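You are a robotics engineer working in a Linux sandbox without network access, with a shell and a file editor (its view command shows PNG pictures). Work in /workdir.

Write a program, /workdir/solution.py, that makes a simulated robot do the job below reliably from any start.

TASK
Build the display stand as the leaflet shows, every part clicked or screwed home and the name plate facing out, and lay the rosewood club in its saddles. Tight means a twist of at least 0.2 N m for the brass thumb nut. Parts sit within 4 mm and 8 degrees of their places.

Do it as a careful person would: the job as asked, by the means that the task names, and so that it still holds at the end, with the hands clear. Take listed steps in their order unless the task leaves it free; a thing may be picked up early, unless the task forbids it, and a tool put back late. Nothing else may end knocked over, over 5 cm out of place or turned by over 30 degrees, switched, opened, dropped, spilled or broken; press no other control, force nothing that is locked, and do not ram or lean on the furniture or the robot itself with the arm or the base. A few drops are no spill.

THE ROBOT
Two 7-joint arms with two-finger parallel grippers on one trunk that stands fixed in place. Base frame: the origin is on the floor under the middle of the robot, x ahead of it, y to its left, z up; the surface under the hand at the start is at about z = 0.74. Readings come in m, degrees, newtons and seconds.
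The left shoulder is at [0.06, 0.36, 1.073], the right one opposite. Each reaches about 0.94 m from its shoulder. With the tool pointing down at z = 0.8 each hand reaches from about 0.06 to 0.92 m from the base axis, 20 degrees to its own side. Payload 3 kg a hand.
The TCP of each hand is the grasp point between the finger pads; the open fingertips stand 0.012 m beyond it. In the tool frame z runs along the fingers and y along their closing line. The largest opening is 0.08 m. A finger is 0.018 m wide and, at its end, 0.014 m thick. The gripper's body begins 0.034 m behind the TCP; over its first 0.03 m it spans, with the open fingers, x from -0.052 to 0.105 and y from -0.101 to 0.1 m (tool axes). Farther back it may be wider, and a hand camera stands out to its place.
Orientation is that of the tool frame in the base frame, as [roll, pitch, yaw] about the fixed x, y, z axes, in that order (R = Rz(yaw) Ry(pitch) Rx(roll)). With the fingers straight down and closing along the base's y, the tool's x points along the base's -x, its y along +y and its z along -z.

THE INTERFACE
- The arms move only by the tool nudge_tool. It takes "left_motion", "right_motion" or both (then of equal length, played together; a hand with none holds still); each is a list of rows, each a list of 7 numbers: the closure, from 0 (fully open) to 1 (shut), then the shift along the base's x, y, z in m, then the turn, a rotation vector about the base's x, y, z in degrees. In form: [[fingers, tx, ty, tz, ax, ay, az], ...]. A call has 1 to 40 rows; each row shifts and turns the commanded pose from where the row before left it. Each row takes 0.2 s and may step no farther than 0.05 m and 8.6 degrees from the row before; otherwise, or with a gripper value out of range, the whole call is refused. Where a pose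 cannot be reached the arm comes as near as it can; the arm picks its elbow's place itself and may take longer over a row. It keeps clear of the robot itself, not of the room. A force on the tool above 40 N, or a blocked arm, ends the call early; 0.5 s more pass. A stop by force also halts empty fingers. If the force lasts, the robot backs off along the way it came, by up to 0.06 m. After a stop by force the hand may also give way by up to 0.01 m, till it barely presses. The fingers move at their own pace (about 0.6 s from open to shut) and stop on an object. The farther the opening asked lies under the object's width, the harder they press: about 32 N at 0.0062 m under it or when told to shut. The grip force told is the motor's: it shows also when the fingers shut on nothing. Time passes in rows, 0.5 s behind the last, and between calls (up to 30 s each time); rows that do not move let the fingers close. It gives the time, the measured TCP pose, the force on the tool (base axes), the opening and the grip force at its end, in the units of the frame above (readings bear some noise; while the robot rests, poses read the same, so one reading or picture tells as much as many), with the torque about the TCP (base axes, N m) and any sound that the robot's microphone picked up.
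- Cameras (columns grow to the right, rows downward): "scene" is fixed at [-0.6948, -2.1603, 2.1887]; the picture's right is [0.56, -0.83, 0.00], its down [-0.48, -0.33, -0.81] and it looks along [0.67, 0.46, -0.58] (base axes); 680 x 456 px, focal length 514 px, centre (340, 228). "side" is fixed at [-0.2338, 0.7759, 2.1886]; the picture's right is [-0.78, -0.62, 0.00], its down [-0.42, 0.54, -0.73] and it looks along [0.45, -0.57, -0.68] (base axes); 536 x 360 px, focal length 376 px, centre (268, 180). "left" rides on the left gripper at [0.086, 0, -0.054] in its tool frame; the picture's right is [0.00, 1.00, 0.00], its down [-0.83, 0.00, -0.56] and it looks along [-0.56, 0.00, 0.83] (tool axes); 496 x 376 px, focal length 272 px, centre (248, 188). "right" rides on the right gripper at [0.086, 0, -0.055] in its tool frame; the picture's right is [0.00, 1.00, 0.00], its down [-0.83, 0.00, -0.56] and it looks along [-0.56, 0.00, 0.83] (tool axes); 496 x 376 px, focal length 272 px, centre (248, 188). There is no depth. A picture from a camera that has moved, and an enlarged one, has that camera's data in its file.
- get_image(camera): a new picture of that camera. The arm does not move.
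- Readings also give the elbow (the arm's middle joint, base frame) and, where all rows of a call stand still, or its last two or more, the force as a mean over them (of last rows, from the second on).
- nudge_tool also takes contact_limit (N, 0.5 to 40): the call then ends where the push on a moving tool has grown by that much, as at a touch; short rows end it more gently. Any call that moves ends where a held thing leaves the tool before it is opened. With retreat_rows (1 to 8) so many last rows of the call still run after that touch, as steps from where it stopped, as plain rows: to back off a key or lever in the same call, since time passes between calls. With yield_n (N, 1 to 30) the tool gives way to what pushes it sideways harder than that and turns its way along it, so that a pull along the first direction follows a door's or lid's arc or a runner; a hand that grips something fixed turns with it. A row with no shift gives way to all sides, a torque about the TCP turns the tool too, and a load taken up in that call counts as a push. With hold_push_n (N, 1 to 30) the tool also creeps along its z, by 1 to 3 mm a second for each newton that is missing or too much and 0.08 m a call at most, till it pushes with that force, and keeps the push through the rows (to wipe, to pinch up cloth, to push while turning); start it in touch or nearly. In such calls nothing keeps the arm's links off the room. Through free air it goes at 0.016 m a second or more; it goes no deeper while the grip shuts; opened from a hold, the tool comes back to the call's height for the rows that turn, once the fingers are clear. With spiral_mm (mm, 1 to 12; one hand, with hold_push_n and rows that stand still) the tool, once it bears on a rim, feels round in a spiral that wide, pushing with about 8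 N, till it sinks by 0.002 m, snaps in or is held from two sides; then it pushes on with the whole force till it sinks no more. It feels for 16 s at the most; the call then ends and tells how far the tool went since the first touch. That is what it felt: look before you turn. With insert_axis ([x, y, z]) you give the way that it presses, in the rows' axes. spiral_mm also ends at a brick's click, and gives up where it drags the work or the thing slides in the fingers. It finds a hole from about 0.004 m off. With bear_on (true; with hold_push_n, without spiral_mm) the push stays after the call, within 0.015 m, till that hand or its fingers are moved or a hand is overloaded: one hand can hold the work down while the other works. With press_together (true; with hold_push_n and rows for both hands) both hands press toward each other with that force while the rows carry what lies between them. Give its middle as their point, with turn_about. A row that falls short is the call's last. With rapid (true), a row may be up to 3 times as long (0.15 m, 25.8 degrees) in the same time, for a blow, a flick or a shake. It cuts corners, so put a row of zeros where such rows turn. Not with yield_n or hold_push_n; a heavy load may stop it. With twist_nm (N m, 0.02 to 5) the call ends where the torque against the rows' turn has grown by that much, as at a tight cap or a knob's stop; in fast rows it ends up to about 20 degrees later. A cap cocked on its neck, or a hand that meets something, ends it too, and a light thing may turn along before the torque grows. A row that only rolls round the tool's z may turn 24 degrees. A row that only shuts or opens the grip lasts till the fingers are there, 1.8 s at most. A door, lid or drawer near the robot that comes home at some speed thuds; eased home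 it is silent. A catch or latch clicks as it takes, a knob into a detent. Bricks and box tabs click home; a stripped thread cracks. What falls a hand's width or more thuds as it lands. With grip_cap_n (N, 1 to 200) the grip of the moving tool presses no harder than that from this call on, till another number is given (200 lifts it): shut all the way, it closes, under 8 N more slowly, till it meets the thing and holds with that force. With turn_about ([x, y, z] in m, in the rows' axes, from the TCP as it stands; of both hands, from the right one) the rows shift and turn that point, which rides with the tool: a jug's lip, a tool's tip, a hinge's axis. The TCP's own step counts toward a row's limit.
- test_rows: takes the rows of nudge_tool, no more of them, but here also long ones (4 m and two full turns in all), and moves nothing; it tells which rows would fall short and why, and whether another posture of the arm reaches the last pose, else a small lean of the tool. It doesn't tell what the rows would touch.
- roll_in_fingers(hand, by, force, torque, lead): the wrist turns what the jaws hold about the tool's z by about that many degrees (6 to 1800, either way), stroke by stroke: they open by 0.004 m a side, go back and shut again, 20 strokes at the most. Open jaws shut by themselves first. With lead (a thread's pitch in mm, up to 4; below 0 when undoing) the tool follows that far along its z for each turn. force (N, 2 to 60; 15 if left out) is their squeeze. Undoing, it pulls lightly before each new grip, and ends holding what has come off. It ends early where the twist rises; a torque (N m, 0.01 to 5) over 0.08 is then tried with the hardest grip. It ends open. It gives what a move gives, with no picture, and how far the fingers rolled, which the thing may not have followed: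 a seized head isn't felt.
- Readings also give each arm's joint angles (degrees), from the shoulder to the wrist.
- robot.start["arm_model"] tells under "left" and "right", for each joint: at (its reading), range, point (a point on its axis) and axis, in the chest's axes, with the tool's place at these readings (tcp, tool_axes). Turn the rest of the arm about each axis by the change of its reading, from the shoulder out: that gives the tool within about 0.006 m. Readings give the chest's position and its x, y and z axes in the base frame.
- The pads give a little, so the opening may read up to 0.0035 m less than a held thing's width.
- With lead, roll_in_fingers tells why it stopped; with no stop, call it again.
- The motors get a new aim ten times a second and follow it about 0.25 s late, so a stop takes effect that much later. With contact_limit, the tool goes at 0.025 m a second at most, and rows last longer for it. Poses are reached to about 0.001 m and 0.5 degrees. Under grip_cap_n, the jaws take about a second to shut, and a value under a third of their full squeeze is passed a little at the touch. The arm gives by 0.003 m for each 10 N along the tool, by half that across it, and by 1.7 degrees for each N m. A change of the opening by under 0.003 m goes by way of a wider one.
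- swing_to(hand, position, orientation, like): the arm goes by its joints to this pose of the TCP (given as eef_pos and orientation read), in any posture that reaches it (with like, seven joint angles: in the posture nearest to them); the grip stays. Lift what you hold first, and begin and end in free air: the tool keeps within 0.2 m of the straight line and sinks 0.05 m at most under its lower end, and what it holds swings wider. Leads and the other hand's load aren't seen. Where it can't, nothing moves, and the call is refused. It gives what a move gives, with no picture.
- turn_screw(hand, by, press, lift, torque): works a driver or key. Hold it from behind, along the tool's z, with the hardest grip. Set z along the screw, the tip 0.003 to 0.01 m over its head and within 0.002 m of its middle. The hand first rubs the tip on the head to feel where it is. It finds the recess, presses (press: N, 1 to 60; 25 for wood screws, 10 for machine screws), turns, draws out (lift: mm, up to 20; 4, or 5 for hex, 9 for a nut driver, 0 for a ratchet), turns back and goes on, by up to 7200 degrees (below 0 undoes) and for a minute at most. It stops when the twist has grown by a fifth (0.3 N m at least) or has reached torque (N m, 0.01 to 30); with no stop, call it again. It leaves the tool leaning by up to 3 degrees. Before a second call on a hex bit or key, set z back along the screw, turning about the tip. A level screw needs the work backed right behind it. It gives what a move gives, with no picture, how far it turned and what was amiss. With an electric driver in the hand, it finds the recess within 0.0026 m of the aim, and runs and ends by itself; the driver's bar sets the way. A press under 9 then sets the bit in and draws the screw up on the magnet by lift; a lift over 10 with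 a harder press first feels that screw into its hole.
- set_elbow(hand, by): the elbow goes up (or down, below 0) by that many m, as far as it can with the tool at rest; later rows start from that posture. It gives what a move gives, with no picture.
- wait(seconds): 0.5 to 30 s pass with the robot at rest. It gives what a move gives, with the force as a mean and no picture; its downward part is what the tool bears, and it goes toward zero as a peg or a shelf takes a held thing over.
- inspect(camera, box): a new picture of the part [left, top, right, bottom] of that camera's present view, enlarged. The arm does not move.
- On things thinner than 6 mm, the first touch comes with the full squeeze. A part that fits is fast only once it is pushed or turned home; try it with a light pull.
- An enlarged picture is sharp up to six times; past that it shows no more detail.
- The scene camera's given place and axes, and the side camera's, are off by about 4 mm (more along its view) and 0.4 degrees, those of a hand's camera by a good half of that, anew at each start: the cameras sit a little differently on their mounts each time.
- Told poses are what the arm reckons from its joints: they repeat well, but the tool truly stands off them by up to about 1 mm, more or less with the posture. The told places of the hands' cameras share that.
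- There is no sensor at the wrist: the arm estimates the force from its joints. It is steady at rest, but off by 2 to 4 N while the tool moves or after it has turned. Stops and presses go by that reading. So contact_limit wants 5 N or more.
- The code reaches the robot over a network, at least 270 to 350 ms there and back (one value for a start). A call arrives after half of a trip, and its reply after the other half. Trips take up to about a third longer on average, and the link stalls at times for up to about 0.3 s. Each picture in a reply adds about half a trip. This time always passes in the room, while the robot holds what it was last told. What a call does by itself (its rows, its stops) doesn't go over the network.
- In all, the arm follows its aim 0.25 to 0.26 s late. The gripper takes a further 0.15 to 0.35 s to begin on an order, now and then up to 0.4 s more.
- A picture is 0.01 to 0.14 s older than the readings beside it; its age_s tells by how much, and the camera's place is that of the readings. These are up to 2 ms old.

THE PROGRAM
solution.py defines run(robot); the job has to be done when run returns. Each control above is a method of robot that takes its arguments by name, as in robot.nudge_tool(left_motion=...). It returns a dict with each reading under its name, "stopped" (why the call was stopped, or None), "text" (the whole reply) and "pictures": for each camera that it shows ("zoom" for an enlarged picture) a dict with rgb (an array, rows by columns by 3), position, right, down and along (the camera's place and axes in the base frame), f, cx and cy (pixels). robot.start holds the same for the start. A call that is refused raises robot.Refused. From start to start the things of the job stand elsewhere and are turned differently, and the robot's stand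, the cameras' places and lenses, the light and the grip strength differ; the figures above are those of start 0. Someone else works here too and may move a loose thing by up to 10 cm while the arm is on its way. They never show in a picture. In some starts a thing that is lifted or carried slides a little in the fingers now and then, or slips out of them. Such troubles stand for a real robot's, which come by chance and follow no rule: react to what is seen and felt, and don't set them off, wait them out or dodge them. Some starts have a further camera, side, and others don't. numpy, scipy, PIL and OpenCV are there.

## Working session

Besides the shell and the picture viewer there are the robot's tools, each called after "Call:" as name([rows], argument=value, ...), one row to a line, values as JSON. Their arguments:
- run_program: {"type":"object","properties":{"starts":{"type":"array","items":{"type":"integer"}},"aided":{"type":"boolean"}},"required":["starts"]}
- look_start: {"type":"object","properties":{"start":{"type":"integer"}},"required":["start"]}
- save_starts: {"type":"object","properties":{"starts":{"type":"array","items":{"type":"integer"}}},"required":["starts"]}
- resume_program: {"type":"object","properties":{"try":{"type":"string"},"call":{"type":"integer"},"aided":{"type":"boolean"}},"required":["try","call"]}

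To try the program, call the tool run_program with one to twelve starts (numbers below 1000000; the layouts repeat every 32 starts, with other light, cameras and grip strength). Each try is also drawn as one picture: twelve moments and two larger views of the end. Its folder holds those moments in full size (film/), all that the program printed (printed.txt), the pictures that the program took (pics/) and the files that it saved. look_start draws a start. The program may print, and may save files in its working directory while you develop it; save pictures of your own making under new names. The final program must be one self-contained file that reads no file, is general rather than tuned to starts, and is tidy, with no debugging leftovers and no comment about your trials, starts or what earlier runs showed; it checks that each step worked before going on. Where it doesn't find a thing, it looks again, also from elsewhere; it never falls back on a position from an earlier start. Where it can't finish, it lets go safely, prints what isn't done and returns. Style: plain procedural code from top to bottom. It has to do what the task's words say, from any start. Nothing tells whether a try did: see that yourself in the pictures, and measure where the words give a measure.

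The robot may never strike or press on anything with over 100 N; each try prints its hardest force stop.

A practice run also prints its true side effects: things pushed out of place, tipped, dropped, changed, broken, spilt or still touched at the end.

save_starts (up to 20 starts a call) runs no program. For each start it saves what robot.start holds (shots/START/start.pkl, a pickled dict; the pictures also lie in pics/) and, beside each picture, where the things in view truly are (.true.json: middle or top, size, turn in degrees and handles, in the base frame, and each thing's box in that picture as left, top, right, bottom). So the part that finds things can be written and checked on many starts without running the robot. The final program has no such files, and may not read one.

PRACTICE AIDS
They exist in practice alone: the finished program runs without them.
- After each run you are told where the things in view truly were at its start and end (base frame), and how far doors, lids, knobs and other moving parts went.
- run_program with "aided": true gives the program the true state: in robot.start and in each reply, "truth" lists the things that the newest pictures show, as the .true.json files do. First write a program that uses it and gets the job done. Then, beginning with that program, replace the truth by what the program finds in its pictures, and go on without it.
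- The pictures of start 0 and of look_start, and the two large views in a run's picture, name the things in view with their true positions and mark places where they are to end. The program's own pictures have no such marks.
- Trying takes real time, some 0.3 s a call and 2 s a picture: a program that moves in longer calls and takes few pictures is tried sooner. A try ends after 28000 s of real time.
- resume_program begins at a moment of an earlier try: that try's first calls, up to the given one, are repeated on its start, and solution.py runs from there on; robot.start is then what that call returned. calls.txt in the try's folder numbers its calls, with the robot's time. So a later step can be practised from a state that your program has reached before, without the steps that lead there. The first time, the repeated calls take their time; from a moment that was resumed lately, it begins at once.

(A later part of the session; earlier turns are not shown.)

```bash
cd /workdir && cat src/d_*.py src/e_*.py
```

```text
# ---------------------------------------------------------------- pictures, and fitting shapes to them

FOOTPRINT = np.array([(x, y, z) for x in (-1, 1) for y in (-1, 1) for z in (-1, 1)])


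def finger_edges(gap):
    """The sharp edges of both fingertips that a hand's own camera sees, in the tool frame."""
    ends = [((8.88, 9.51, 8.42), (9.09, 9.41, -5.66)), ((9.6, 8.07, -5.7), (-8.36, 8.06, -5.76)),
            ((10.58, 1.4, 8.36), (8.32, 8.95, 10.55)), ((-8.37, 0.15, -5.35), (-8.54, 6.98, -5.46)),
            ((8.68, 14.44, 8.33), (8.9, 14.43, -5.18))]
    edges = np.vstack([line(start, end, (1, 0, 0), (0, 0, -1), spacing=0.7) for start, end in ends])
    edges[:, 1] += gap / 2
    return np.vstack([edges, edges * np.r_[1, -1, 1, 1, -1, np.ones(8)]])


def finger_mask(view, gap):
    """True where the hand's own fingers don't hide the room."""
    mask = np.ones(view['image'].shape[:2], np.uint8)
    for side in (-1, 1):
        tip = FOOTPRINT * (10.5, 8, 9.5) + (0.5, 7.3, 2.5)
        shank = np.vstack([FOOTPRINT * (10, 4, 1) + (0, 11, -6), FOOTPRINT * (13, 13, 1) + (0, 24, -46)])
        for box in (tip, shank):
            pixels = project(view, carry_points(view['tool'], (box * MM + (0, gap / 2, 0)) * (1, side, 1)))
            cv2.fillConvexPoly(mask, cv2.convexHull(pixels.astype(np.int32)), 0)
    return mask > 0


def make_view(hand, picture, tool_now, gap):
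    image = cv2.GaussianBlur(picture['rgb'].astype(np.float32), (0, 0), 0.8)
    view = dict(image=image, tool=tool_now, pose=tool_now @ cell['mount'][hand], f=picture['f'],
                centre=np.array([picture['cx'], picture['cy']]), gap=gap)
    view['clear'] = finger_mask(view, gap)
    return view


def take_view(hand, around=None):
    """A picture from a hand's camera, enlarged so that it just holds the given points if there are any."""
    if around is None:
        picture = cell['robot'].get_image(camera=hand)['pictures'][hand]
    else:
        f, size = cell['lens'][hand]
        pixels = project(dict(pose=tool(hand) @ cell['mount'][hand], f=f, centre=size / 2), around)
        low, high = np.clip(pixels.min(0), 0, size), np.clip(pixels.max(0), 0, size)
        half = size / 2 * max(((high - low) / size).max(), 0.2)
        middle = np.clip((low + high) / 2, half, size - half)
        box = np.r_[middle - half, middle + half].round().astype(int).tolist()
        picture = cell['robot'].inspect(camera=hand, box=box)['pictures']['zoom']
    view = make_view(hand, picture, tool(hand), finger_gap(hand))
    keep(view, picture, hand)  # DEV
    return view


def project(view, points):
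    seen = (np.asarray(points) - view['pose'][:3, 3]) @ view['pose'][:3, :3]
    return view['centre'] + view['f'] * seen[..., :2] / np.maximum(seen[..., 2:], 1e-3)


def sample(image, pixels):
    """The image's values at an array of rows of pixel places."""
    spots = np.clip(pixels - 0.5, -1e4, 1e4).astype(np.float32)
    return cv2.remap(image, spots[..., 0], spots[..., 1], cv2.INTER_LINEAR, borderMode=cv2.BORDER_REPLICATE)


def in_view(view, pixels, margin=3):
    height, width = view['clear'].shape
    inside = np.all((pixels > margin) & (pixels < np.array([width, height]) - margin), axis=-1)
    columns, rows = np.clip(pixels, 0, (width - 1, height - 1)).astype(int).transpose(-1, *range(pixels.ndim - 1))
    return inside & view['clear'][rows, columns]


def hidden_by(model, points, eye):
    """Which points have the shape between them and the eye, all given in the shape's own frame."""
    rays = unit(eye - points) + 1e-9
    crossings = (model['bounds'][:, None] - points) / rays
    enter = np.maximum(crossings.min(0).max(1), 0.0015)
    leave = np.minimum(crossings.max(0).min(1), np.linalg.norm(eye - points, axis=1))
    hidden = enter < leave
    if hidden.any():
        probes = points[hidden] + rays[hidden] * np.geomspace(enter[hidden], leave[hidden], 18)[..., None]
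        hidden[hidden] = distance_to(model['solids'], probes).min(0) < -0.0003
    return hidden


def outline(model, pose, eye):
    """The places and tangents, in the shape's own frame, of its edges that show from eye."""
    eye, edges = carry_points(inverse(pose), eye), model['edges']
    rays, rounding = unit(eye - edges[:, :3]), edges[:, 12:]
    face_a, face_b = (edges[:, 6:9] * rays).sum(1), (edges[:, 9:12] * rays).sum(1)
    outward = unit(np.cross(edges[:, 3:6], rays))
    outward *= np.sign((outward * (edges[:, 6:9] + edges[:, 9:12])).sum(1, keepdims=True))
    distance = np.linalg.norm(eye - edges[:, :3], axis=1, keepdims=True)
    places = edges[:, :3] + outward * rounding / np.sqrt(np.maximum(1 - (rounding / distance) ** 2, 0.1))
    shown = np.where(rounding[:, 0] > 0, face_a * face_b < 0, np.maximum(face_a, face_b) > 0.1)
    shown &= np.abs((edges[:, 3:6] * rays).sum(1)) < 0.95
    places, tangents = places[shown], edges[shown, 3:6]
    free = ~hidden_by(model, places, eye)
    return places[free], tangents[free]


def in_sight(view, points, others):
    """Which points are in the picture, and neither behind the fingers nor behind one of the other things."""
    free = in_view(view, project(view, points))
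    for other in others:
        into = inverse(other['pose'])
        free[free] = ~hidden_by(other['model'], carry_points(into, points[free]), carry_points(into, view['pose'][:3, 3]))
    return free


def visible_edges(thing, view, others):
    places, tangents = outline(thing['model'], thing['pose'], view['pose'][:3, 3])
    free = in_sight(view, carry_points(thing['pose'], places), others)
    return places[free], tangents[free]


def search_edges(view, points, tangents, reach):
    """Seeks the likeliest step in colour across each edge point, up to reach (m) to each side.

    Gives the gap to it in m at the point's depth, how that gap changes as the point moves, and the step's strength.
    """
    pixels = project(view, points)
    along = unit(project(view, points + 1e-4 * tangents) - pixels)
    across = np.c_[-along[:, 1], along[:, 0]]
    seen = (points - view['pose'][:3, 3]) @ view['pose'][:3, :3]
    scale = view['f'] / seen[:, 2]
    span = max(reach * np.median(scale), 1.5)
    steps = np.arange(-np.ceil(span) - 1, np.ceil(span) + 1.1, 0.5)
    lines = pixels[:, None] + steps[:, None] * across[:, None]
    profile = sum(sample(view['image'], lines + shift * along[:, None]) for shift in (-1.5, 0, 1.5)) / 3
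    slope = np.linalg.norm(profile[:, 2:] - profile[:, :-2], axis=2) / np.sqrt(profile[:, 1:-1].mean(2) / 128 + 0.15)
    before, middle, after, steps = slope[:, :-2], slope[:, 1:-1], slope[:, 2:], steps[2:-2]
    merit = np.sqrt(middle) * ((middle >= before) & (middle >= after)) * np.exp(-(steps / span) ** 2)
    best = np.arange(len(points)), merit.argmax(1)
    bend = np.minimum(before[best] - 2 * middle[best] + after[best], -1e-6)
    found = steps[best[1]] + 0.5 * np.clip(0.5 * (before[best] - after[best]) / bend, -1, 1)
    gradient = np.c_[across, -(across * seen[:, :2]).sum(1) / seen[:, 2]] @ view['pose'][:3, :3].T
    return found / scale, gradient, middle[best] * (merit[best] > 0), scale


def draw_onto(pose, shown, doubt, reaches):
    """Draws a pose onto the edges in the pictures; gives it with the share of the edges that were found.

    shown lists (view, places, tangents). doubt tells how far the pose may be off: along its own axes in mm,
    and about them in degrees. reaches are the search widths of the rounds, in mm.
    """
    shown = [entry for entry in shown if len(entry[1]) > 5]
    if not shown:
        return pose, 0.0
    doubt, moved = np.r_[np.array(doubt[:3]) * MM, np.radians(doubt[3:])], np.zeros(6)
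    for reach in reaches:
        gaps, slopes, strengths, blurs = [], [], [], []
        for view, places, tangents in shown:
            gap, gradient, strength, scale = search_edges(
                view, carry_points(pose, places), tangents @ pose[:3, :3].T, reach * MM)
            gradient = gradient @ pose[:3, :3]
            gaps.append(gap)
            slopes.append(np.c_[gradient, np.cross(places, gradient)])
            strengths.append(strength)
            blurs.append(np.hypot(0.5 / scale, 0.15 * MM))
        gaps, slopes, strengths, blurs = map(np.concatenate, (gaps, slopes, strengths, blurs))
        trust, spread = np.clip((strengths - 2) / 8, 0, 1), np.maximum(blurs, 0.25 * reach * MM)
        step = np.zeros(6)
        for _ in range(5):
            weights = 0.2 * trust / (spread ** 2 + (gaps - slopes @ step) ** 2)
            step = np.linalg.solve(slopes.T * weights @ slopes + np.diag(doubt ** -2),
                                   slopes.T * weights @ gaps - moved * doubt ** -2)
        moved += step
        pose = pose @ frame(step[:3], Rotation.from_rotvec(step[3:]).as_matrix())
    return pose, float(np.mean(trust * np.exp(-0.5 * ((gaps - slopes @ step) / (1.3 * blurs)) ** 2)))


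def fit(thing, views, others, doubt, reaches=(4, 2.5, 1.5, 1), nudges=()):
    """The pose near the thing's own that suits the views best, and the share of its edges that show there.

    nudges are further poses to begin from, given in the thing's own frame.
    """
    def shown_at(pose):
        return [(view, *visible_edges(dict(thing, pose=pose), view, others)) for view in views]

    shown, fits = shown_at(thing['pose']), []
    for start in [thing['pose']] + [thing['pose'] @ nudge for nudge in nudges]:
        turned = np.linalg.norm(turn_between(thing['pose'], start)) > 10
        fits.append(draw_onto(start, shown_at(start) if turned else shown, doubt, reaches))
    return max(fits, key=lambda found: found[1])


def edge_count(thing, views, others):
    return sum(len(visible_edges(thing, view, others)[0]) for view in views)


def tint_error(colours, stuff):
    """How far each colour lies outside the range of a stuff; 1 is far."""
    (red, green, blue), (low, high) = np.moveaxis(colours, -1, 0), np.transpose(COLOURS[stuff])
    total = red + green + blue + 1
    seen = np.stack([(red - green) / total, (green - blue) / total, total / 3], -1)
    cell['seen'] = seen  # DEV
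    return (np.maximum(np.maximum(low - seen, seen - high), 0) / (0.05, 0.05, 50)).sum(-1)


def colour_error(thing, views, others):
    points, colours = carry_points(thing['pose'], thing['model']['marks']), []
    for view in views:
        free = in_sight(view, points, [thing] + others)
        colours += list(sample(view['image'], project(view, points)[None])[0][free])
    return float(tint_error(np.median(colours, axis=0), thing['model']['stuff'])) if colours else 0.5


def corrected_mount(mount, views):
    """The camera's true place on its hand, going by where the fingers show in close views."""
    into, shown = inverse(mount), []
    for view in views:
        edges = finger_edges(view['gap'])
        own = dict(view, pose=np.eye(4), clear=np.ones_like(view['clear']))
        places = carry_points(into, edges[:, :3])
        inside = in_view(own, project(own, places), margin=25)
        shown.append((own, places[inside], edges[inside, 3:6] @ into[:3, :3].T))
    starts = itertools.product((-2.5, 0, 2.5), (-2.5, 0, 2.5), (-4, 0, 4))
    fits = [draw_onto(frame(np.array(start) * MM), shown, (3, 3, 3, 0.25, 0.25, 0.25), (2, 1.2, 0.8, 0.5, 0.4))
            for start in starts]
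    error, share = max(fits, key=lambda found: found[1])
    return mount @ inverse(error), share


def calibrate(hand):
    start = cell['robot'].start
    picture = start['pictures'][hand]
    told = frame(picture['position'], np.transpose([picture['right'], picture['down'], picture['along']]))
    cell['mount'][hand] = inverse(frame(start[f'{hand}_eef_pos'], turn('xyz', start[f'{hand}_orientation']))) @ told
    cell['lens'][hand] = picture['f'], np.array(picture['rgb'].shape[1::-1], float)
    views = []
    for gap, sides in ((0.016, [(-1, 1)]), (WIDEST, [(-1,), (1,)])):
        gap = set_gap(hand, gap)
        tip = FOOTPRINT * 0.015 + (0, gap / 2 + 0.007, 0.003)
        for group in sides:
            views.append(take_view(hand, carry_points(tool(hand), np.vstack([tip * (1, side, 1) for side in group]))))
    cell['mount'][hand], share = corrected_mount(cell['mount'][hand], views)
    return share
# ---------------------------------------------------------------- finding things on the table

def make_chart(views, low, high, cell_size):
    """A top view of the table between two corners, whose layers are worked out when they are first needed."""
    xs, ys = (np.arange(low[axis], high[axis], cell_size) for axis in (0, 1))
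    grid, parts = np.stack(np.meshgrid(xs, ys), -1), []
    points = np.dstack([grid, np.full(grid.shape[:2], cell['table'] + 0.02)])
    for view in views:
        rays = view['pose'][:3, 3] - points
        distance = np.linalg.norm(rays, axis=-1)
        rows, columns = np.nonzero(in_view(view, project(view, points), -30) & (rays[..., 2] > 0.45 * distance))
        if len(rows) > 50:
            window = slice(rows.min(), rows.max() + 1), slice(columns.min(), columns.max() + 1)
            blur = 0.35 * cell_size * view['f'] / np.median(distance[window])
            if blur > 1.5:
                view = dict(view, image=cv2.GaussianBlur(view['image'], (0, 0), blur))
            parts.append((view, window, (rays[..., 2] / distance ** 3)[window].astype(np.float32)))
    return dict(parts=parts, size=cell_size, grid=grid, layers={}, sheets={})


def seen_on_plane(chart, height):
    """For each view: its window of the chart, what it shows of a level plane there, and how well it shows it."""
    for view, window, weight in chart['parts']:
        lens = np.array([[view['f'], 0, view['centre'][0] - 0.5], [0, view['f'], view['centre'][1] - 0.5], [0, 0, 1]])
        plane = np.c_[np.eye(3, 2) * chart['size'], np.r_[chart['grid'][window][0, 0], height] - view['pose'][:3, 3]]
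        warp = dict(M=lens @ view['pose'][:3, :3].T @ plane, dsize=weight.shape[::-1], flags=cv2.WARP_INVERSE_MAP | 1)
        clear = cv2.erode(cv2.warpPerspective(view['clear'].astype(np.float32), **warp), np.ones((3, 3)))
        yield window, cv2.warpPerspective(view['image'], **warp), weight * (clear > 0.99)


def layer(chart, level):
    """The plane so many cells above the table, over all views: its colours, and the cosine and sine of twice the
    angle of its edges."""
    if level not in chart['layers']:
        sums, channels = np.zeros((*chart['grid'].shape[:2], 6), np.float32), np.ones((1, 3), np.float32)
        for window, top, weight in seen_on_plane(chart, cell['table'] + level * chart['size']):
            dx, dy = cv2.Sobel(top, -1, 1, 0, scale=1 / 8), cv2.Sobel(top, -1, 0, 1, scale=1 / 8)
            cos, sin = cv2.transform(dy * dy - dx * dx, channels), cv2.transform(-2 * dx * dy, channels)
            norm = cv2.magnitude(cos, sin) + 0.16 * cv2.transform(top, channels) + 9
            sums[window] += np.dstack([top, cos / norm, sin / norm, np.ones_like(norm)]) * weight[..., None]
        chart['layers'][level] = (sums[..., :5] / (sums[..., 5:] + 1e-3)).astype(np.float16)
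    return chart['layers'][level].astype(np.float32)


def evidence(chart, level, sought):
    """For each cell, from -64 to 64, how well it shows a stuff, or an edge that runs at so many times 15 degrees."""
    plane = layer(chart, level)
    if sought in COLOURS:
        return -64 * np.minimum(tint_error(plane[..., :3], sought), 1)
    return 64 * (plane[..., 3] * np.cos(sought * np.pi / 6) + plane[..., 4] * np.sin(sought * np.pi / 6))


def match_pattern(chart, points, sought, pad):
    """For each cell, the mean evidence for a pattern of points laid there."""
    cells, sheets = np.round(points / chart['size']).astype(int), chart['sheets']
    rows, columns = chart['grid'].shape[:2]
    common = (cells[:, 2] == cells[:, 2, None]).mean(1) > (0.05 if rows * columns > 20000 else 0)
    pattern = {(*place, what) for place, what, use in zip(cells.tolist(), sought, common) if use}
    score = np.zeros((rows, columns), np.int16)
    for x, y, level, what in pattern:
        if (level, what, pad) not in sheets:
            sheets[level, what, pad] = np.pad(evidence(chart, level, what).astype(np.int16), pad)
        score += sheets[level, what, pad][pad + y:pad + y + rows, pad + x:pad + x + columns]
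    return score / np.float32(64 * len(pattern))


def peaks(chart, merit, count, radius):
    """The highest cells of a map over the chart that lie at least so many cells apart."""
    merit = merit.copy()
    for _ in range(count):
        peak = np.unravel_index(merit.argmax(), merit.shape)
        yield peak
        merit[np.linalg.norm(chart['grid'] - chart['grid'][peak], axis=-1) < radius * chart['size']] = -np.inf


def candidates(chart, model, count, rest, floors, colour=0.5):
    """The likeliest poses, with their scores, of a shape that lies as at rest, with any yaw, on one of the floors."""
    places, tangents = outline(model, rest, 10 * UP)
    step, pad = min(12, np.degrees((3 if colour else 4.5) * chart['size'] / span(model))), int(span(model) / chart['size']) + 2
    options = [frame(floor * MM * UP, turn('z', yaw)) @ rest for floor in floors
               for yaw in np.arange(0, 360 if lean(rest) % 180 else model['period'] or 1, step)]
    best, choice = np.full(chart['grid'].shape[:2], -1, np.float32), np.zeros(chart['grid'].shape[:2], int)
    for number, pose in enumerate(options):
        ways = np.round(heading(pose[:3, :3] @ tangents.T) / 15).astype(int) % 12
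        score = match_pattern(chart, carry_points(pose, places), ways.tolist(), pad)
        if colour:
            stuffs = itertools.repeat(model['stuff'])
            score += colour * match_pattern(chart, carry_points(pose, model['marks']), stuffs, pad)
        choice[score > best] = number
        best = np.maximum(best, score)
    return [(shifted(options[choice[peak]], np.r_[chart['grid'][peak], cell['table']]), float(best[peak]))
            for peak in peaks(chart, best, count, 6)]


def find_table_top(views):
    """The outline of the table, as the hull of the largest patch of its wood."""
    chart = make_chart(views, (0.1, -1), (1.3, 1), 0.004)
    wood = (tint_error(layer(chart, 0)[..., :3], 'table top') < 0.2).astype(np.uint8)
    wood = cv2.morphologyEx(wood, cv2.MORPH_OPEN, np.ones((4, 4)))
    _, patches, sizes, _ = cv2.connectedComponentsWithStats(cv2.dilate(wood, np.ones((9, 9))))
    largest = (patches == 1 + sizes[1:, cv2.CC_STAT_AREA].argmax()) & (wood > 0)
    return cv2.convexHull(chart['grid'][largest].astype(np.float32))


def from_table_edge(place):
    return cv2.pointPolygonTest(cell['table top'], (float(place[0]), float(place[1])), True)


def nudges_for(model):
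    """Further poses to begin a fit from: shifted ones for an angular shape, turned ones for a lettered round one."""
    if model['lathe']:
        return [frame(rotation=turn('z', spin)) for spin in range(30, model['period'], 30)]
    return [frame(np.array(offset) * MM) for offset in ((5, 0, 0), (-5, 0, 0), (0, 6, 0), (0, -6, 0))]


def spin_doubt(model):
    return np.degrees(0.006 / span(model)) if model['period'] else 0.01


def faces_front(plate, views, others):
    """Whether the lettering is on the plate's front, going by the face that shows best in any of the views."""
    best, answer = 0, False
    for side, view in itertools.product((-1, 1), views):
        face = carry_points(plate['pose'], spots(range(-48, 49, 2), (3 * side,), range(16, 37, 4)))
        free, ray = in_sight(view, face, others).reshape(49, 6), view['pose'][:3, 3] - face.mean(0)
        quality = side * ray @ plate['pose'][:3, 1] / (ray @ ray) * free.mean()
        if quality > best and free.mean() > 0.3:
            grey = sample(view['image'], project(view, face).reshape(49, 6, 2)).mean(2)
            contrast = np.abs(np.diff(grey, axis=0))[free[1:] & free[:-1]].mean() / grey[free].mean()
            best, answer = quality, (contrast > 0.02) == (side < 0)
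    return answer


def floors_at(place, others, radius):
    """The heights above the table, in mm, of the surfaces round a place; the widest ones come first."""
    across = np.linspace(-radius, radius, 7)
    columns = spots(across, across, np.arange(0.5, 100)) + (*place[:2], cell['table'])
    filled = distance_from(others, columns, 0.002).reshape(49, 100) < 0
    heights, counts = np.unique((filled * np.arange(1, 101)).max(1), return_counts=True)
    return heights[np.argsort(-counts)]


def set_on_floor(thing):
    """Puts an upright thing at just the height of the table or of a tray's floor, if it is near that."""
    in_tray = floors_at(middle(thing), [other for other in others_than(thing) if 'tray' in other['kind']], 0)[0] > 0
    floor = cell['table'] + thing['model']['floors'][-1 if in_tray else 0] * MM
    if abs(thing['pose'][2, 3] - floor) < 0.0035:
        thing['pose'][2, 3] = floor


def appraise(thing, views, others):
    """Fits a likely upright thing to the nearest of the views, and rates how well it shows in them."""
    model, probes = thing['model'], np.vstack([middle(thing), corners(thing)])
    views = sorted((view for view in views if in_view(view, project(view, probes)).sum() > 1),
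                   key=lambda view: np.linalg.norm(view['pose'][:3, 3] - probes[0]))[:5 if span(model) < 0.1 else 8]
    doubt, nudges = (4, 4, 2, 0.01, 0.01, spin_doubt(model)), [] if model['lathe'] else nudges_for(model)
    thing['pose'], share = fit(thing, views, others, doubt, (4, 2.5, 1.5), nudges)
    backward = thing['kind'] == 'plate' and not faces_front(thing, views, others)
    return share - 0.3 * colour_error(thing, views, others) - 0.3 * backward


def overlaps(thing, others, share):
    """Whether over this share of a thing would lie within or under the others; trays only count among themselves."""
    inner = carry_points(thing['pose'], body_points(thing['model']))
    rivals = [other for other in others if ('tray' in other['kind']) == ('tray' in thing['kind'])]
    return any(np.mean(distance_from(rivals, inner + rise * UP) < -0.001) > share for rise in (0, 0.007))


def upright_things(chart, views, kind, count):
    """Things of a kind that may stand upright on the table, each with its rating."""
    model, rated = SHAPES[kind], []
    for pose, score in candidates(chart, model, count, frame(), model['floors']):
        for flip in (0, 180) if model['period'] == 360 else (0,):
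            thing = make_thing(kind, pose @ frame(rotation=turn('z', flip)))
            rated.append((appraise(thing, views, cell['things']) + 0.3 * score, thing))
            thing['note'] = (round(score, 2), round(rated[-1][0], 2), cell.get('seen'))  # DEV
    cell['rated'] = cell.get('rated', []) + rated  # DEV
    return [(rating, thing) for rating, thing in rated if from_table_edge(middle(thing)) > 0]


def cell_size_for(kind):
    return 0.004 if span(SHAPES[kind]) > 0.15 else 0.002


def table_chart(views, cell_size):
    outline_points = cell['table top'][:, 0]
    return make_chart(views, outline_points.min(0) - 0.02, outline_points.max(0) + 0.02, cell_size)


def search(views, wanted):
    """Looks all over the table for the kinds listed, large ones first, and takes in the things that it finds."""
    found = []
    for size in 0.004, 0.002:
        kinds = [kind for kind in dict.fromkeys(wanted) if cell_size_for(kind) == size]
        chart = table_chart(views, size) if kinds else None
        rated = [entry for kind in kinds for entry in upright_things(chart, views, kind, 5 + 2 * wanted.count(kind))]
        for rating, thing in sorted(rated, key=lambda entry: -entry[0]):
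            lacking = wanted.count(thing['kind']) > sum(other['kind'] == thing['kind'] for other in found)
            if rating > 0.4 and lacking and not overlaps(thing, cell['things'], 0.12):
                found.append(thing)
                cell['things'].append(thing)
    return found


def leanings(model):
    """Rotations that, with any yaw after them, give all the ways in which a shape may come to lie."""
    if model['lathe']:
        return [turn('x', roll) for roll in range(0, 181, 15)]
    if span(model) < 0.1:
        tipped = itertools.product(range(0, 180, 30), np.arange(22.5, 180, 22.5))
        return [turn('zx', angles) for angles in [(0, 0), (0, 180), *tipped]]
    rolls = np.arange(-45, 46, 22.5) if model['stuff'] == 'red leather' else np.arange(0, 360, 22.5)
    return [turn('xy', angles) for angles in itertools.product(rolls, np.degrees(np.arange(-2, 3) * 0.012 / span(model)))]


def refined(kind, pose, views):
    """Fits a part that may lean to close views; gives its merit, the share of its edges that show, and the part."""
    part, others, model = make_thing(kind, pose), cell['things'], SHAPES[kind]
    tilt = np.degrees(0.006 / span(model))
    for doubt, reaches, nudges in ((4, 4, 4, 8, tilt, spin_doubt(model)), (4, 3, 2), ()), (
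            (2, 2, 2, 4, tilt / 2, spin_doubt(model)), (2.5, 1.5, 1, 0.7), nudges_for(model) if model['lathe'] else ()):
        part['pose'], share = fit(part, views, others, doubt, reaches, nudges)
    sunk = part['pose'][2, 3] - at_rest(model, part['pose'][:3, :3])[2, 3] < cell['table'] - 0.002
    count = edge_count(part, views, others)
    if sunk or count < 25 * len(views) or overlaps(part, others, 0.45):
        share = 0
    return (share - 0.3) * count, share, part


def recognise(kind, views, place, guess=None):
    """The part of this kind that close views show near a place, however it lies; None if they show none."""
    model, flips = SHAPES[kind], () if guess is None else (0, 180) if kind == 'plate' else (0,)
    fits = [refined(kind, guess @ frame(rotation=turn('z', flip)), views) for flip in flips]
    if all(share < 0.6 for _, share, _ in fits):
        half = span(model) * 0.6 + 0.03
        chart = make_chart(views, place[:2] - half, place[:2] + half, cell_size_for(kind))
        floors = floors_at(place, cell['things'], 25)[:3]
        rough = [candidates(chart, model, 1, at_rest(model, rotation), [floor], colour=0)[0]
                 for rotation in leanings(model) for floor in floors]
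        fits += [refined(kind, pose, views) for pose, _ in sorted(rough, key=lambda entry: -entry[1])[:20]]
    merit, share, part = max(fits, key=lambda entry: entry[0])
    cell['fits'] = fits  # DEV
    note('recognise', make_thing(kind, part['pose'] if guess is None else guess), part['pose'], share, merit, views)  # DEV
    return part if share > 0.45 else None


def without_known_things(view):
    """The view with the parts that are known, loose or mounted, masked out."""
    clear = view['clear'].astype(np.uint8)
    mounted = [make_thing(kind, cell['stand']['pose'] @ frame(np.array(foot) * MM)) for kind, foot, _ in cell['done']]
    for thing in mounted + [thing for thing in cell['things'] if 'widths' in thing['model']]:
        if thing['kind'] not in ('panel', 'club'):
            pixels = project(view, corners(thing, 0.001)).clip(-5000, 5000)
            cv2.fillConvexPoly(clear, cv2.convexHull(pixels.astype(np.int32)), 0)
    return dict(view, clear=clear > 0)


def changed_places(before, after, count):
    """The places at which the later views show the most edges that the earlier ones don't."""
    charts = [table_chart([without_known_things(view) for view in views], 0.002) for views in (before, after)]
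    fresh = 0
    for level in 2, 5, 8, 16:
        old, new = (np.linalg.norm(layer(chart, level)[..., 3:], axis=-1) for chart in charts)
        fresh = np.maximum(fresh, cv2.GaussianBlur(np.maximum(new - cv2.dilate(old, np.ones((3, 3))), 0), (0, 0), 6))
    cell['fresh'] = fresh  # DEV
    on_table = cv2.fillConvexPoly(0 * fresh, ((cell['table top'] - charts[0]['grid'][0, 0]) / 0.002).astype(np.int32), 1)
    return [np.r_[charts[0]['grid'][peak], cell['table']] for peak in peaks(charts[0], fresh * on_table, count, 22)]
```

```bash
cd /workdir && cat src/f_*.py src/g_*.py
```

```text
# ---------------------------------------------------------------- planning grips and ways

# Boxes round a finger (from its pad outward) and round the rest of the hand: two corners and a spacing, in mm.
FINGER_BOXES = [((-9, 0, -8), (9, 14.5, 12), 4), ((-10, 7, -20), (10, 22, -8), 6), ((-12, 8, -34), (12, 29, -20), 6)]
BODY_BOXES = [((-32, -101, -70), (32, 101, -34), 9), ((-52, -18, -70), (105, 18, -34), 9),
              ((-55, -100, -130), (105, 100, -100), 30), ((-60, -60, -300), (60, 60, -130), 40)]
FINGER, HAND_BODY = (np.vstack([skin(*box) for box in boxes]) for boxes in (FINGER_BOXES, BODY_BOXES))
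SLACK = 0.009  # how much wider than a part the fingers open
DETOUR = 0.4  # the cost of setting a part down on the way


def other_hand(hand):
    return HANDS[1 - HANDS.index(hand)]


def finger_points(gap):
    finger = FINGER + (0, gap / 2, 0)
    return np.vstack([finger, finger * (1, -1, 1)])


def hand_points(gap):
    return np.vstack([finger_points(gap), HAND_BODY])


def hand_as_thing(pose, gap):
    boxes = [np.array(box[:2]) for box in BODY_BOXES]
    boxes += [(np.array(box[:2]) + (0, gap / 2 / MM, 0)) * (1, side, 1) for box in FINGER_BOXES for side in (-1, 1)]
    solids = [np.r_[box.mean(0), np.ptp(box, axis=0) / 2, 0, 0] * MM for box in boxes]
    return dict(kind='hand', model=shape([np.zeros((0, 13))], solids, None, None, 360), pose=pose)


def room_for(points, obstacles):
    """1 where the points have room all round, though they may be just above a floor; 0 where they touch."""
    sunk = min(distance_from(obstacles, points, 0.001).min(), points[:, 2].min() - cell['table'])
    return min((sunk + 0.002) / 0.001, distance_from(obstacles, points + 0.006 * UP, 0.006).min() / 0.006)


def raised(pose, load=()):
    """The pose from which the hand and its load (points in the tool frame) pass over all but the leaflet."""
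    standing = [thing for thing in cell['things'] if thing['kind'] != 'leaflet' and 'held' not in thing]
    ceiling = max([corners(thing)[:, 2].max() for thing in standing] + [cell['table'] + 0.08])
    lowest = carry_points(pose, np.vstack([hand_points(0.04), *load]))[:, 2].min()
    return shifted(pose, max(ceiling + 0.018 - lowest, 0) * UP)


def make_grip(model, pose, width, cost):
    """A grip: the tool's pose in the part's frame, the part's width there, and the part as the tool's load."""
    if 'body' not in model:
        model['body'] = body_points(model, max(8, span(model) / MM / 20))
    return dict(pose=pose, width=width * MM, load=carry_points(inverse(pose), model['body']), cost=cost)


def grips(part):
    """The ways to hold a part so that it can be put in its seat, plain ones first."""
    model, found = part['model'], []
    tilts = [(pitch, 0) for pitch in range(-50, 51, 10)]
    tilts += list(itertools.product((-20, 0, 20), (-16, -8, 8, 16))) if part['kind'] == 'club' else []
    for (rank, handle), (yaw, width), (pitch, roll) in itertools.product(
            enumerate(model['handles']), model['widths'].items(), tilts):
        pose = tool_pose(np.array(handle) * MM, yaw, pitch, roll)
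        tips = carry_points(pose, finger_points(width * MM + SLACK))
        pose = shifted(pose, (pose[2, 3] - 0.012 - tips[:, 2].min()) * UP)
        found.append(make_grip(model, pose, width, (pitch / 42) ** 2 + (roll / 25) ** 2 + 0.06 * rank))
    return sorted(found, key=lambda grip: grip['cost'])


def was_refused(hand, place):
    return any(hand == other and apart(place, pose) < 0.006 and np.linalg.norm(turn_between(place, pose)) < 8
               for other, pose in cell['refused'])


def best_stance(hand, grip, pose, period, obstacles):
    """Of the turns that leave a part at this pose the same, the one that suits the grip best, with its rating."""
    options = []
    for spin in range(0, 360, period or 15):
        turned = pose @ frame(rotation=turn('z', spin))
        place = turned @ grip['pose']
        ease = min(1.6 - 3 * abs(place[2, 1]), (-place[2, 2] - 0.1) / 0.3)
        if ease > 0 and reach_margin(hand, place) > 0 and not was_refused(hand, place):
            options.append((min(ease, arm_ease(hand, place)), turned))
    best = 0, None
    for ease, turned in sorted(options, key=lambda option: -option[0]):
        if ease > best[0]:
            place = turned @ grip['pose']
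            room = room_for(carry_points(place, hand_points(grip['width'] + SLACK)), obstacles)
            rating = min(ease, room, arm_ease(hand, raised(place, [grip['load']])) if room > best[0] else 0)
            best = max(best, (rating, turned), key=lambda entry: entry[0])
    return best


def obstacles_for(part, pose):
    return [thing for thing in others_than(part) if distance_from([thing], pose[None, :3, 3], 0.3)[0] < 0.27]


def stances(part, pose, choice, period, only=None):
    """For each hand and each of the grips that can hold the part at this pose: the cost, and the pose turned to suit."""
    obstacles, found = obstacles_for(part, pose), {}
    for (number, grip), hand in itertools.product(enumerate(choice), HANDS):
        if only is None or (hand, number) in only:
            rating, turned = best_stance(hand, grip, pose, period, obstacles)
            if rating > 0:
                found[hand, number] = dict(cost=2 * (1 - rating) ** 2 + grip['cost'] / 2, pose=turned, grip=grip)
    return found


def best_move(part, sources, targets):
    """A plan: the part, the hand and its grip, the part's poses before and after, and how it is to rest meanwhile."""
    plans = [dict(part=part, hand=key[0], grip=sources[key]['grip'], source=sources[key]['pose'], rest=np.eye(3),
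                  target=targets[key]['pose'], cost=sources[key]['cost'] + targets[key]['cost'])
             for key in sources if key in targets]
    return min(plans, key=lambda plan: plan['cost'], default=dict(cost=np.inf))


def free_spots(part, count, rest):
    """Poses on the bare table where the part, turned by rest and any yaw, could wait; those in easy reach first."""
    low, high = cell['table top'][:, 0].min(0), cell['table top'][:, 0].max(0)
    places = spots(*(np.arange(a, b, 7) for a, b in zip(low / MM, high / MM)), (cell['table'] / MM + 6,))
    from_edge = np.array([from_table_edge(place) for place in places])
    reach = [np.linalg.norm(places[:, :2] - cell['shoulder'][hand][:2], axis=1) for hand in HANDS]
    merit = np.minimum(distance_from(others_than(part), places, 0.07), 1.3 * from_edge)
    merit -= np.maximum(np.maximum(*reach) - 0.72, 0) / 3 + np.maximum(0.36 - np.minimum(*reach), 0) / 3
    body, resting = body_points(part['model'], 8), at_rest(part['model'], rest)
    for _ in range(count):
        place = places[merit.argmax()]
        merit[np.linalg.norm(places - place, axis=1) < 0.05] = -np.inf
        for yaw in range(0, 360 if lean(resting) > 1 else part['model']['period'] or 1, 45):
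            pose = frame((*place[:2], cell['table']), turn('z', yaw)) @ resting
            points = carry_points(pose, body)
            if distance_from(others_than(part), points).min() > 0.008 and min(map(from_table_edge, points[::3])) > 0.004:
                yield pose


def resting_places(part, hand, grip, rest, least):
    """The free spots at which the hand can put the part down with at least this rating."""
    period = 360 if lean(frame(rotation=rest)) > 1 else part['model']['period']
    for spot in free_spots(part, 16, rest):
        rating, pose = best_stance(hand, grip, spot, period, obstacles_for(part, spot))
        if rating > least:
            yield pose


def choose_plan(parts, seat):
    """The best way to bring one of the parts to the seat, or else to a spot from where it can go there."""
    best = dict(cost=np.inf)
    for part in parts:
        choice, period = grips(part), part['model']['period']
        sources, targets = stances(part, part['pose'], choice, period), stances(part, seat, choice, period)
        for target in targets.values():
            target['cost'] += target['grip']['cost'] + 3 * (part['kind'] == 'nut' and target['grip']['cost'] > 0)
        best = min(best, dict(best_move(part, sources, targets), aim='seat'), key=lambda plan: plan['cost'])
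        least = sum(min((stance['cost'] for stance in end.values()), default=np.inf) for end in (sources, targets))
        for spot in free_spots(part, 14, np.eye(3)):
            if best['cost'] <= least + DETOUR + 0.1:
                break
            between = stances(part, spot, choice, period, sources.keys() | targets.keys())
            first = best_move(part, sources, between)
            cost = first['cost'] + DETOUR + best_move(part, between, targets)['cost']
            best = min(best, dict(first, aim='table', cost=cost), key=lambda plan: plan['cost'])
    return best if best['cost'] < np.inf else None


def loose_grips(part):
    """Grips from all sides for a part that has fallen over, or lies too close to something."""
    model, upward, found = part['model'], part['pose'][2, :3], []
    level = heading(upward) if model['lathe'] else 0
    yaws = dict.fromkeys(range(0, 180, 30), model['widths'][0]) if model['lathe'] else model['widths']
    clamps = [(turn('z', level + yaw)[:, 1], width) for yaw, width in yaws.items() if yaw < 180]
    thickness = np.ptp(model['bounds'][:, 2]) / MM
    for (across, width), waist in itertools.product(clamps + [(UP, thickness)] * (thickness < 45), model['waists']):
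        if abs(across @ upward) > 0.45:
            continue
        down = unit(across * (across @ upward) - upward)
        for side, pitch, back in itertools.product((-1, 1), range(-60, 61, 10), (0, 4, 8)):
            rotation = np.transpose([np.cross(side * across, down), side * across, down]) @ turn('y', pitch)
            grip = make_grip(model, frame((waist - back * rotation[:, 2]) * MM, rotation), width,
                             (pitch / 60) ** 2 + (back / 14) ** 2)
            if distance_to(model['solids'], carry_points(grip['pose'], HAND_BODY[HAND_BODY[:, 2] > -0.035])).min() > 0.003:
                found.append(grip)
    return found


def toppling_plans(part, hand, grip):
    """Ways to turn the part about the fingers' closing line and put it down so that it falls back on its foot."""
    across, points = grip['pose'][:3, 1], carry_points(grip['pose'], hand_points(grip['width'] + SLACK))
    for residual in range(-part['model']['steady'], part['model']['steady'] + 1, 10) if abs(across[2]) < 0.1 else ():
        rest = Rotation.from_rotvec(across * residual, degrees=True).as_matrix()
        place = at_rest(part['model'], rest)
        if carry_points(place, points)[:, 2].min() > 0.001 and (place @ grip['pose'])[2, 2] < -0.25:
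            yield dict(rest=rest, cost=(residual / 40) ** 2 + 1 + (place @ grip['pose'])[2, 2])


def taking_grips(part, grip):
    """The grips by which the other hand can take the part from this one, to stand it upright."""
    giver = hand_as_thing(grip['pose'], grip['width'] + SLACK)
    for other in grips(part):
        for spin in range(0, 360, part['model']['period'] or 30) if other['cost'] < 0.6 else ():
            pose = frame(rotation=turn('z', spin)) @ other['pose']
            if pose[:3, 2] @ grip['pose'][:3, 2] < 0.1:
                points = carry_points(pose, hand_points(other['width'] + SLACK))
                if all(distance_from([giver], points - back * pose[:3, 2], 0.01).min() > 0.004 for back in (0, 0.015)):
                    yield make_grip(part['model'], pose, other['width'] / MM, other['cost'])


def meeting_pose(part, giver, given, taken):
    """A pose of the part in the air before the robot at which both hands hold it with ease, or None."""
    between = unit(taken['pose'][:3, 2] - given['pose'][:3, 2])
    aligned = Rotation.align_vectors([(0, SIDE[giver], 0)], [between])[0].as_matrix()
    best = 0.4, None
    for angle in range(0, 360, 15):
        rotation = turn('y', angle) @ aligned
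        pose = frame((0.42, 0, cell['table'] + 0.3) - rotation @ part['model']['bounds'].mean(0), rotation)
        tools = [(giver, pose @ given['pose']), (other_hand(giver), pose @ taken['pose'])]
        if not any(was_refused(*entry) for entry in tools):
            rating = min(min(arm_ease(hand, place), 0.8) - place[2, 2] for hand, place in tools)
            best = max(best, (rating, pose), key=lambda entry: entry[0])
    return best[1]


def righting_plan(part):
    """A way to stand a fallen part up: by turning the wrist, or with the other hand, or first to move it clear."""
    found = stances(part, part['pose'], loose_grips(part), 360)
    picks = [dict(stance, part=part, hand=hand, source=part['pose'], rest=part['pose'][:3, :3], aim='table')
             for (hand, _), stance in sorted(found.items(), key=lambda entry: entry[1]['cost'])]
    topples = [dict(pick, rest=plan['rest'], cost=pick['cost'] + plan['cost'])
               for pick in picks for plan in toppling_plans(part, pick['hand'], pick['grip'])]
    for plan in sorted(topples, key=lambda plan: plan['cost'])[:12]:
        for target in resting_places(part, plan['hand'], plan['grip'], plan['rest'], 0.5):
            return dict(plan, target=target)
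    for pick in picks[:150] if lean(part['pose']) > 60 else ():
        for taken in itertools.islice(taking_grips(part, pick['grip']), 6):
            target = meeting_pose(part, pick['hand'], pick['grip'], taken)
            if target is not None:
                return dict(pick, aim='other hand', target=target, taken=taken)
    for pick in picks[:12]:
        for target in resting_places(part, pick['hand'], pick['grip'], pick['rest'], 0.3):
            return dict(pick, target=target)
    return None


def route(hand, start, goal, load=()):
    """The poses by which the tool goes up from start and across to above goal, round the leaflet and its shoulder."""
    ends = raised(start, load), raised(goal, load)
    first, last = (np.r_[pose[:3, 3], tool_angles(hand, pose)] for pose in ends)
    points, leaflets = np.vstack([hand_points(WIDEST)[::5], *load]), things_of('leaflet')
    best = -np.inf, None
    for share, radius in [(0.5, None), *itertools.product((0.5, 0.2, 0.8), (0.55, 0.45, 0.38))]:
        via = first + (last - first) * share
        if radius:
            via[:2] = cell['shoulder'][hand][:2] + radius * unit(via[:2] - cell['shoulder'][hand][:2])
        stops = np.vstack([np.linspace(first, via, 7), np.linspace(via, last, 7)])
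        path = [tool_pose(stop[:3], *stop[3:]) for stop in stops]
        rating = min(min(arm_ease(hand, pose) + 0.3, distance_from(leaflets, carry_points(pose, points)).min() / 0.03)
                     for pose in path)
        if rating > best[0] + 0.05:
            best = rating, [path[7]] if radius else []
        if rating > 0.95:
            break
    return [ends[0], *best[1], ends[1]]


def vantage_poses(place, size):
    """A hand, and poses from which its camera sees a thing of this size at a place from three different sides."""
    options = {hand: [] for hand in HANDS}
    for yaw, (back, pitch) in itertools.product(range(0, 360, 20), ((-0.04, -20), (0.03, 5), (0.08, 15), (0.14, 30))):
        away = np.array([-back, 0, 0.11]) * max(1, size / 0.17)
        pose = raised(tool_pose(place + turn('z', yaw) @ away, yaw, pitch))
        eye = carry_points(pose, cell['mount']['left'][:3, 3])
        sight_line = np.linspace(place + 0.015 * UP, eye, 30)[2:]
        if (distance_from(cell['things'], sight_line, 0.001).min() > 0
                and distance_from(things_of('leaflet'), carry_points(pose, hand_points(WIDEST)[::3])).min() > 0.02):
            for hand in HANDS:
                options[hand] += [(pose, unit(eye - place))] * (arm_ease(hand, pose) > 0.8)
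    hand = max(HANDS, key=lambda hand: len(options[hand]))
    trios = itertools.combinations(options[hand][::len(options[hand]) // 30 + 1], min(3, len(options[hand])))
    best = max(trios, key=lambda trio: min((-a[1] @ b[1] for a, b in itertools.combinations(trio, 2)), default=0)
               - 1.5 * sum(abs(ray[2] - 0.8) for _, ray in trio))
    return hand, sorted((pose for pose, _ in best), key=lambda pose: tool_angles(hand, pose)[0])
# ---------------------------------------------------------------- getting about, and looking

FIXTURES = ['plinth', 'leaflet', 'brass tray', 'pillar tray']
NEAR_ROWS = (0.42, -22), (0.56, -15)


def load_of(hand):
    return [carry_points(thing['held'], body_points(thing['model'], 12))
            for thing in cell['things'] if 'held' in thing and thing['hand'] == hand]


def park(hand):
    """Takes an arm out of the other's way, and brings its elbow back on top."""
    rest = tool_pose((0.36, 0.6 * SIDE[hand], 1.02), 0)
    if apart(tool(hand), rest) > 0.02:
        move(hand, *route(hand, tool(hand), rest, load_of(hand)), pace=0.049, settle=0)
    if np.abs(reading(hand, 'joint angles')[[2, 4]]).max() > 25 or apart(tool(hand), rest) > 0.02:
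        try:
            command('swing_to', hand=hand, position=rest[:3, 3].tolist(), orientation=[180, 0, 180],
                    like=[-39, -15, 0, 140, 0, 55, -39])
        except cell['robot'].Refused:
            print('    refused swing')  # DEV
            move(hand, rest)


def travel(hand, goal):
    """Takes the tool to above the goal, gently if it carries something."""
    park(other_hand(hand))
    load = load_of(hand)
    return move(hand, *route(hand, tool(hand), goal, load), pace=0.025 if load else 0.04)


def lookouts(rows):
    """The hands and poses from which the table is surveyed, for rows of x and pitch."""
    return [(hand, tool_pose((x, y * SIDE[hand], cell['table'] + 0.23), 0, pitch)) for hand in HANDS
            for number, (x, pitch) in enumerate(rows) for y in (0.54, 0.32, 0.1)[::1 - 2 * (number % 2)]]


def tour(stops):
    views = []
    for hand, pose in stops:
        if not load_of(hand):
            ask_gap(hand, WIDEST)
        travel(hand, pose)
        views.append(dict(take_view(hand), stop=(hand, pose)))
    return views


def find_plinth(views):
    """Finds the table's outline and the plinth in the views, or else in further ones; tells whether it has."""
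    for rows in ((0.62, 0),), ((0.5, -5), (0.62, -15)), None:
        cell['table top'] = find_table_top(views)
        if search(views, ['plinth']):
            cell['stand'] = things_of('plinth')[0]
            return True
        if rows:
            views += tour(lookouts(rows))
    return False


def survey():
    """Sets up both cameras and finds all things of the job; tells whether the plinth was among them."""
    for hand in HANDS:
        park(hand)
    cell['overview'] = views = []
    for hand in HANDS:
        stops = [stop for stop in lookouts(NEAR_ROWS) if stop[0] == hand]
        for _, pose in stops[1:4]:
            travel(hand, pose)
            if calibrate(hand) > 0.8:
                break
        views += tour(stops)
    if not find_plinth(views):
        return False
    views += tour(lookouts([(min(cell['stand']['pose'][0, 3] + 0.11, 0.76), -5)])[::-1])
    cell['table top'] = find_table_top(views)
    search(views, FIXTURES[1:] + [kind for kind, _, _ in STEPS])
    cell['table'] += np.median([min(thing['pose'][2, 3] - cell['table'] - np.array(thing['model']['floors']) * MM, key=abs)
                                for thing in cell['things']])
    for thing in cell['things']:
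        set_on_floor(thing)
    report()  # DEV
    return True


def survey_again():
    """Goes round the lookouts once more, and takes note where a large thing has been moved; gives the views."""
    views = tour(sorted((view['stop'] for view in cell['overview']), key=lambda stop: stop[0]))
    for kind in FIXTURES + ['club']:
        known = [thing for thing in things_of(kind) if 'held' not in thing]
        rest, cell['things'] = cell['things'], others_than(*known)
        found = search(views, [kind]) if known or kind in FIXTURES else []
        cell['things'] = rest + found * (not known)
        for thing, fresh in zip(known, found):
            print('    again', kind, (fresh['pose'] - thing['pose'])[:3, 3] * 1e3, fresh['note'][:2])  # DEV
            if kind == 'plinth' and thing['pose'][:3, 0] @ fresh['pose'][:3, 0] < 0:
                fresh['pose'] = fresh['pose'] @ frame(rotation=turn('z', 180))
            if apart(thing['pose'], fresh['pose']) > 0.004 or abs(turn_between(thing['pose'], fresh['pose'])[2]) > 1:
                thing['pose'] = fresh['pose']
                set_on_floor(thing)
    return views


def examine(kind, place, guess=None):
    """Looks at a place from three sides, and takes in a part of this kind that lies there; gives it or None."""
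    model, views = SHAPES[kind], []
    place = np.r_[place[:2], cell['table'] + floors_at(place, cell['things'], 0)[0] * MM + 0.01]
    hand, poses = vantage_poses(place, span(model))
    for pose in poses:
        ask_gap(hand, WIDEST)
        travel(hand, pose)
        around = place + FOOTPRINT * (span(model) * 0.6 + 0.025) * (1, 1, 0.4)
        views.append(take_view(hand, around))
    part = recognise(kind, views, place, guess) if views else None
    print('! examine', kind, place[:2], part and (part['pose'][:3, 3], round(lean(part['pose']))))  # DEV
    if part:
        part['examined'] = True
        cell['things'].append(part)
    return part


def look_for(kind):
    """Surveys the table for a part that has gone astray, and examines the likely places; tells whether it is found."""
    views = survey_again()
    changed, seen = changed_places(cell['overview'], views, 8), []
    for more in None, ((0.36, -10), (0.66, 10)):
        views += tour(lookouts(more)) if more else []
        rated = upright_things(table_chart(views, cell_size_for(kind)), views, kind, 8)
        rated = sorted((entry for entry in rated if not overlaps(entry[1], cell['things'], 0.3)), key=lambda entry: -entry[0])
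        likely = [middle(thing) for rating, thing in rated if rating > 0.6]
        for place in likely + changed + [middle(thing) for _, thing in rated[:4]]:
            if all(np.linalg.norm((place - other)[:2]) > 0.015 for other in seen):
                seen.append(place)
                if examine(kind, place):
                    return True
    return False


def find_again(part, place, guess=None):
    """Gives up what is known of a part's pose and looks for it, first at this place."""
    cell['things'] = others_than(part)
    found = examine(part['kind'], place, guess)
    if not found:
        look_for(part['kind'])
    return found


def still_there(hand, part):
    """Takes a close picture of a part at rest and corrects its pose; tells whether it is in the picture."""
    model, views = part['model'], [take_view(hand, corners(part, 0.012))]
    doubt, nudges = (4, 4, 0.3, 0.01, 0.01, spin_doubt(model)), nudges_for(model)
    if lean(part['pose']) > 1 or part['kind'] == 'club':
        doubt, nudges = (1, 1, 1, 0.5, 0.5, spin_doubt(model) / 4), []
    pose, share = fit(part, views, others_than(part), doubt, (5, 3, 1.5, 1), nudges)
    note('look', part, pose, share, share, views)  # DEV
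    if share > 0.45:
        part['pose'] = pose
    return share > (0.2 if 'faint' in part else 0.45)


def sight_stand(views):
    """Corrects the pose of the stand; tells whether it is in the pictures."""
    stand = cell['stand']
    if edge_count(stand, views, others_than(stand)) < 150:
        return True
    level = frame((*stand['pose'][:2, 3], cell['table'] + 0.024), turn('z', heading(stand['pose'][:3, 0])))
    doubt, reaches = (5, 5, 0.7, 0.2, 0.2, 1.5), (7, 4, 2.5, 1.5, 1)
    pose, share = fit(dict(stand, pose=level), views, others_than(stand), doubt, reaches)
    note('stand', stand, pose, share, share, views)  # DEV
    if share > 0.3:
        stand['pose'] = pose
    return share > 0.3


def sight_held(part, view, hidden_behind=()):
    """Corrects the pose of a part in the fingers, where it may have slid down or swung about their closing line."""
    grasp, others, spin = tool(part['hand']), others_than(part) + list(hidden_behind), spin_doubt(part['model'])
    along = 0.3 if part['kind'] == 'club' else 2
    pose, share = fit(part, [view], others, (along, 2, 0.7, 1, 1, min(spin, 1)), (4, 2.5, 1.5, 1, 0.7))
    slides = [inverse(part['pose']) @ shifted(grasp, -slide * MM * UP) @ frame(rotation=turn('y', swing)) @ part['held']
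              for slide, swing in itertools.product((0, 3, 6, 9), (0, -6, 6, -12, 12))]
    slid, better = fit(part, [view], others, (along, 2, 2, 3, 3, min(spin, 3)), (3, 2, 1.2, 0.7), slides * (share < 0.7))
    if better > share + 0.12:
        print('! SLID', part['kind'], round(share, 2), round(better, 2))  # DEV
        pose, share = slid, better
    note('held', part, pose, share, share, [view])  # DEV
    if share > 0.25:
        part['pose'], part['held'] = pose, inverse(grasp) @ pose
```

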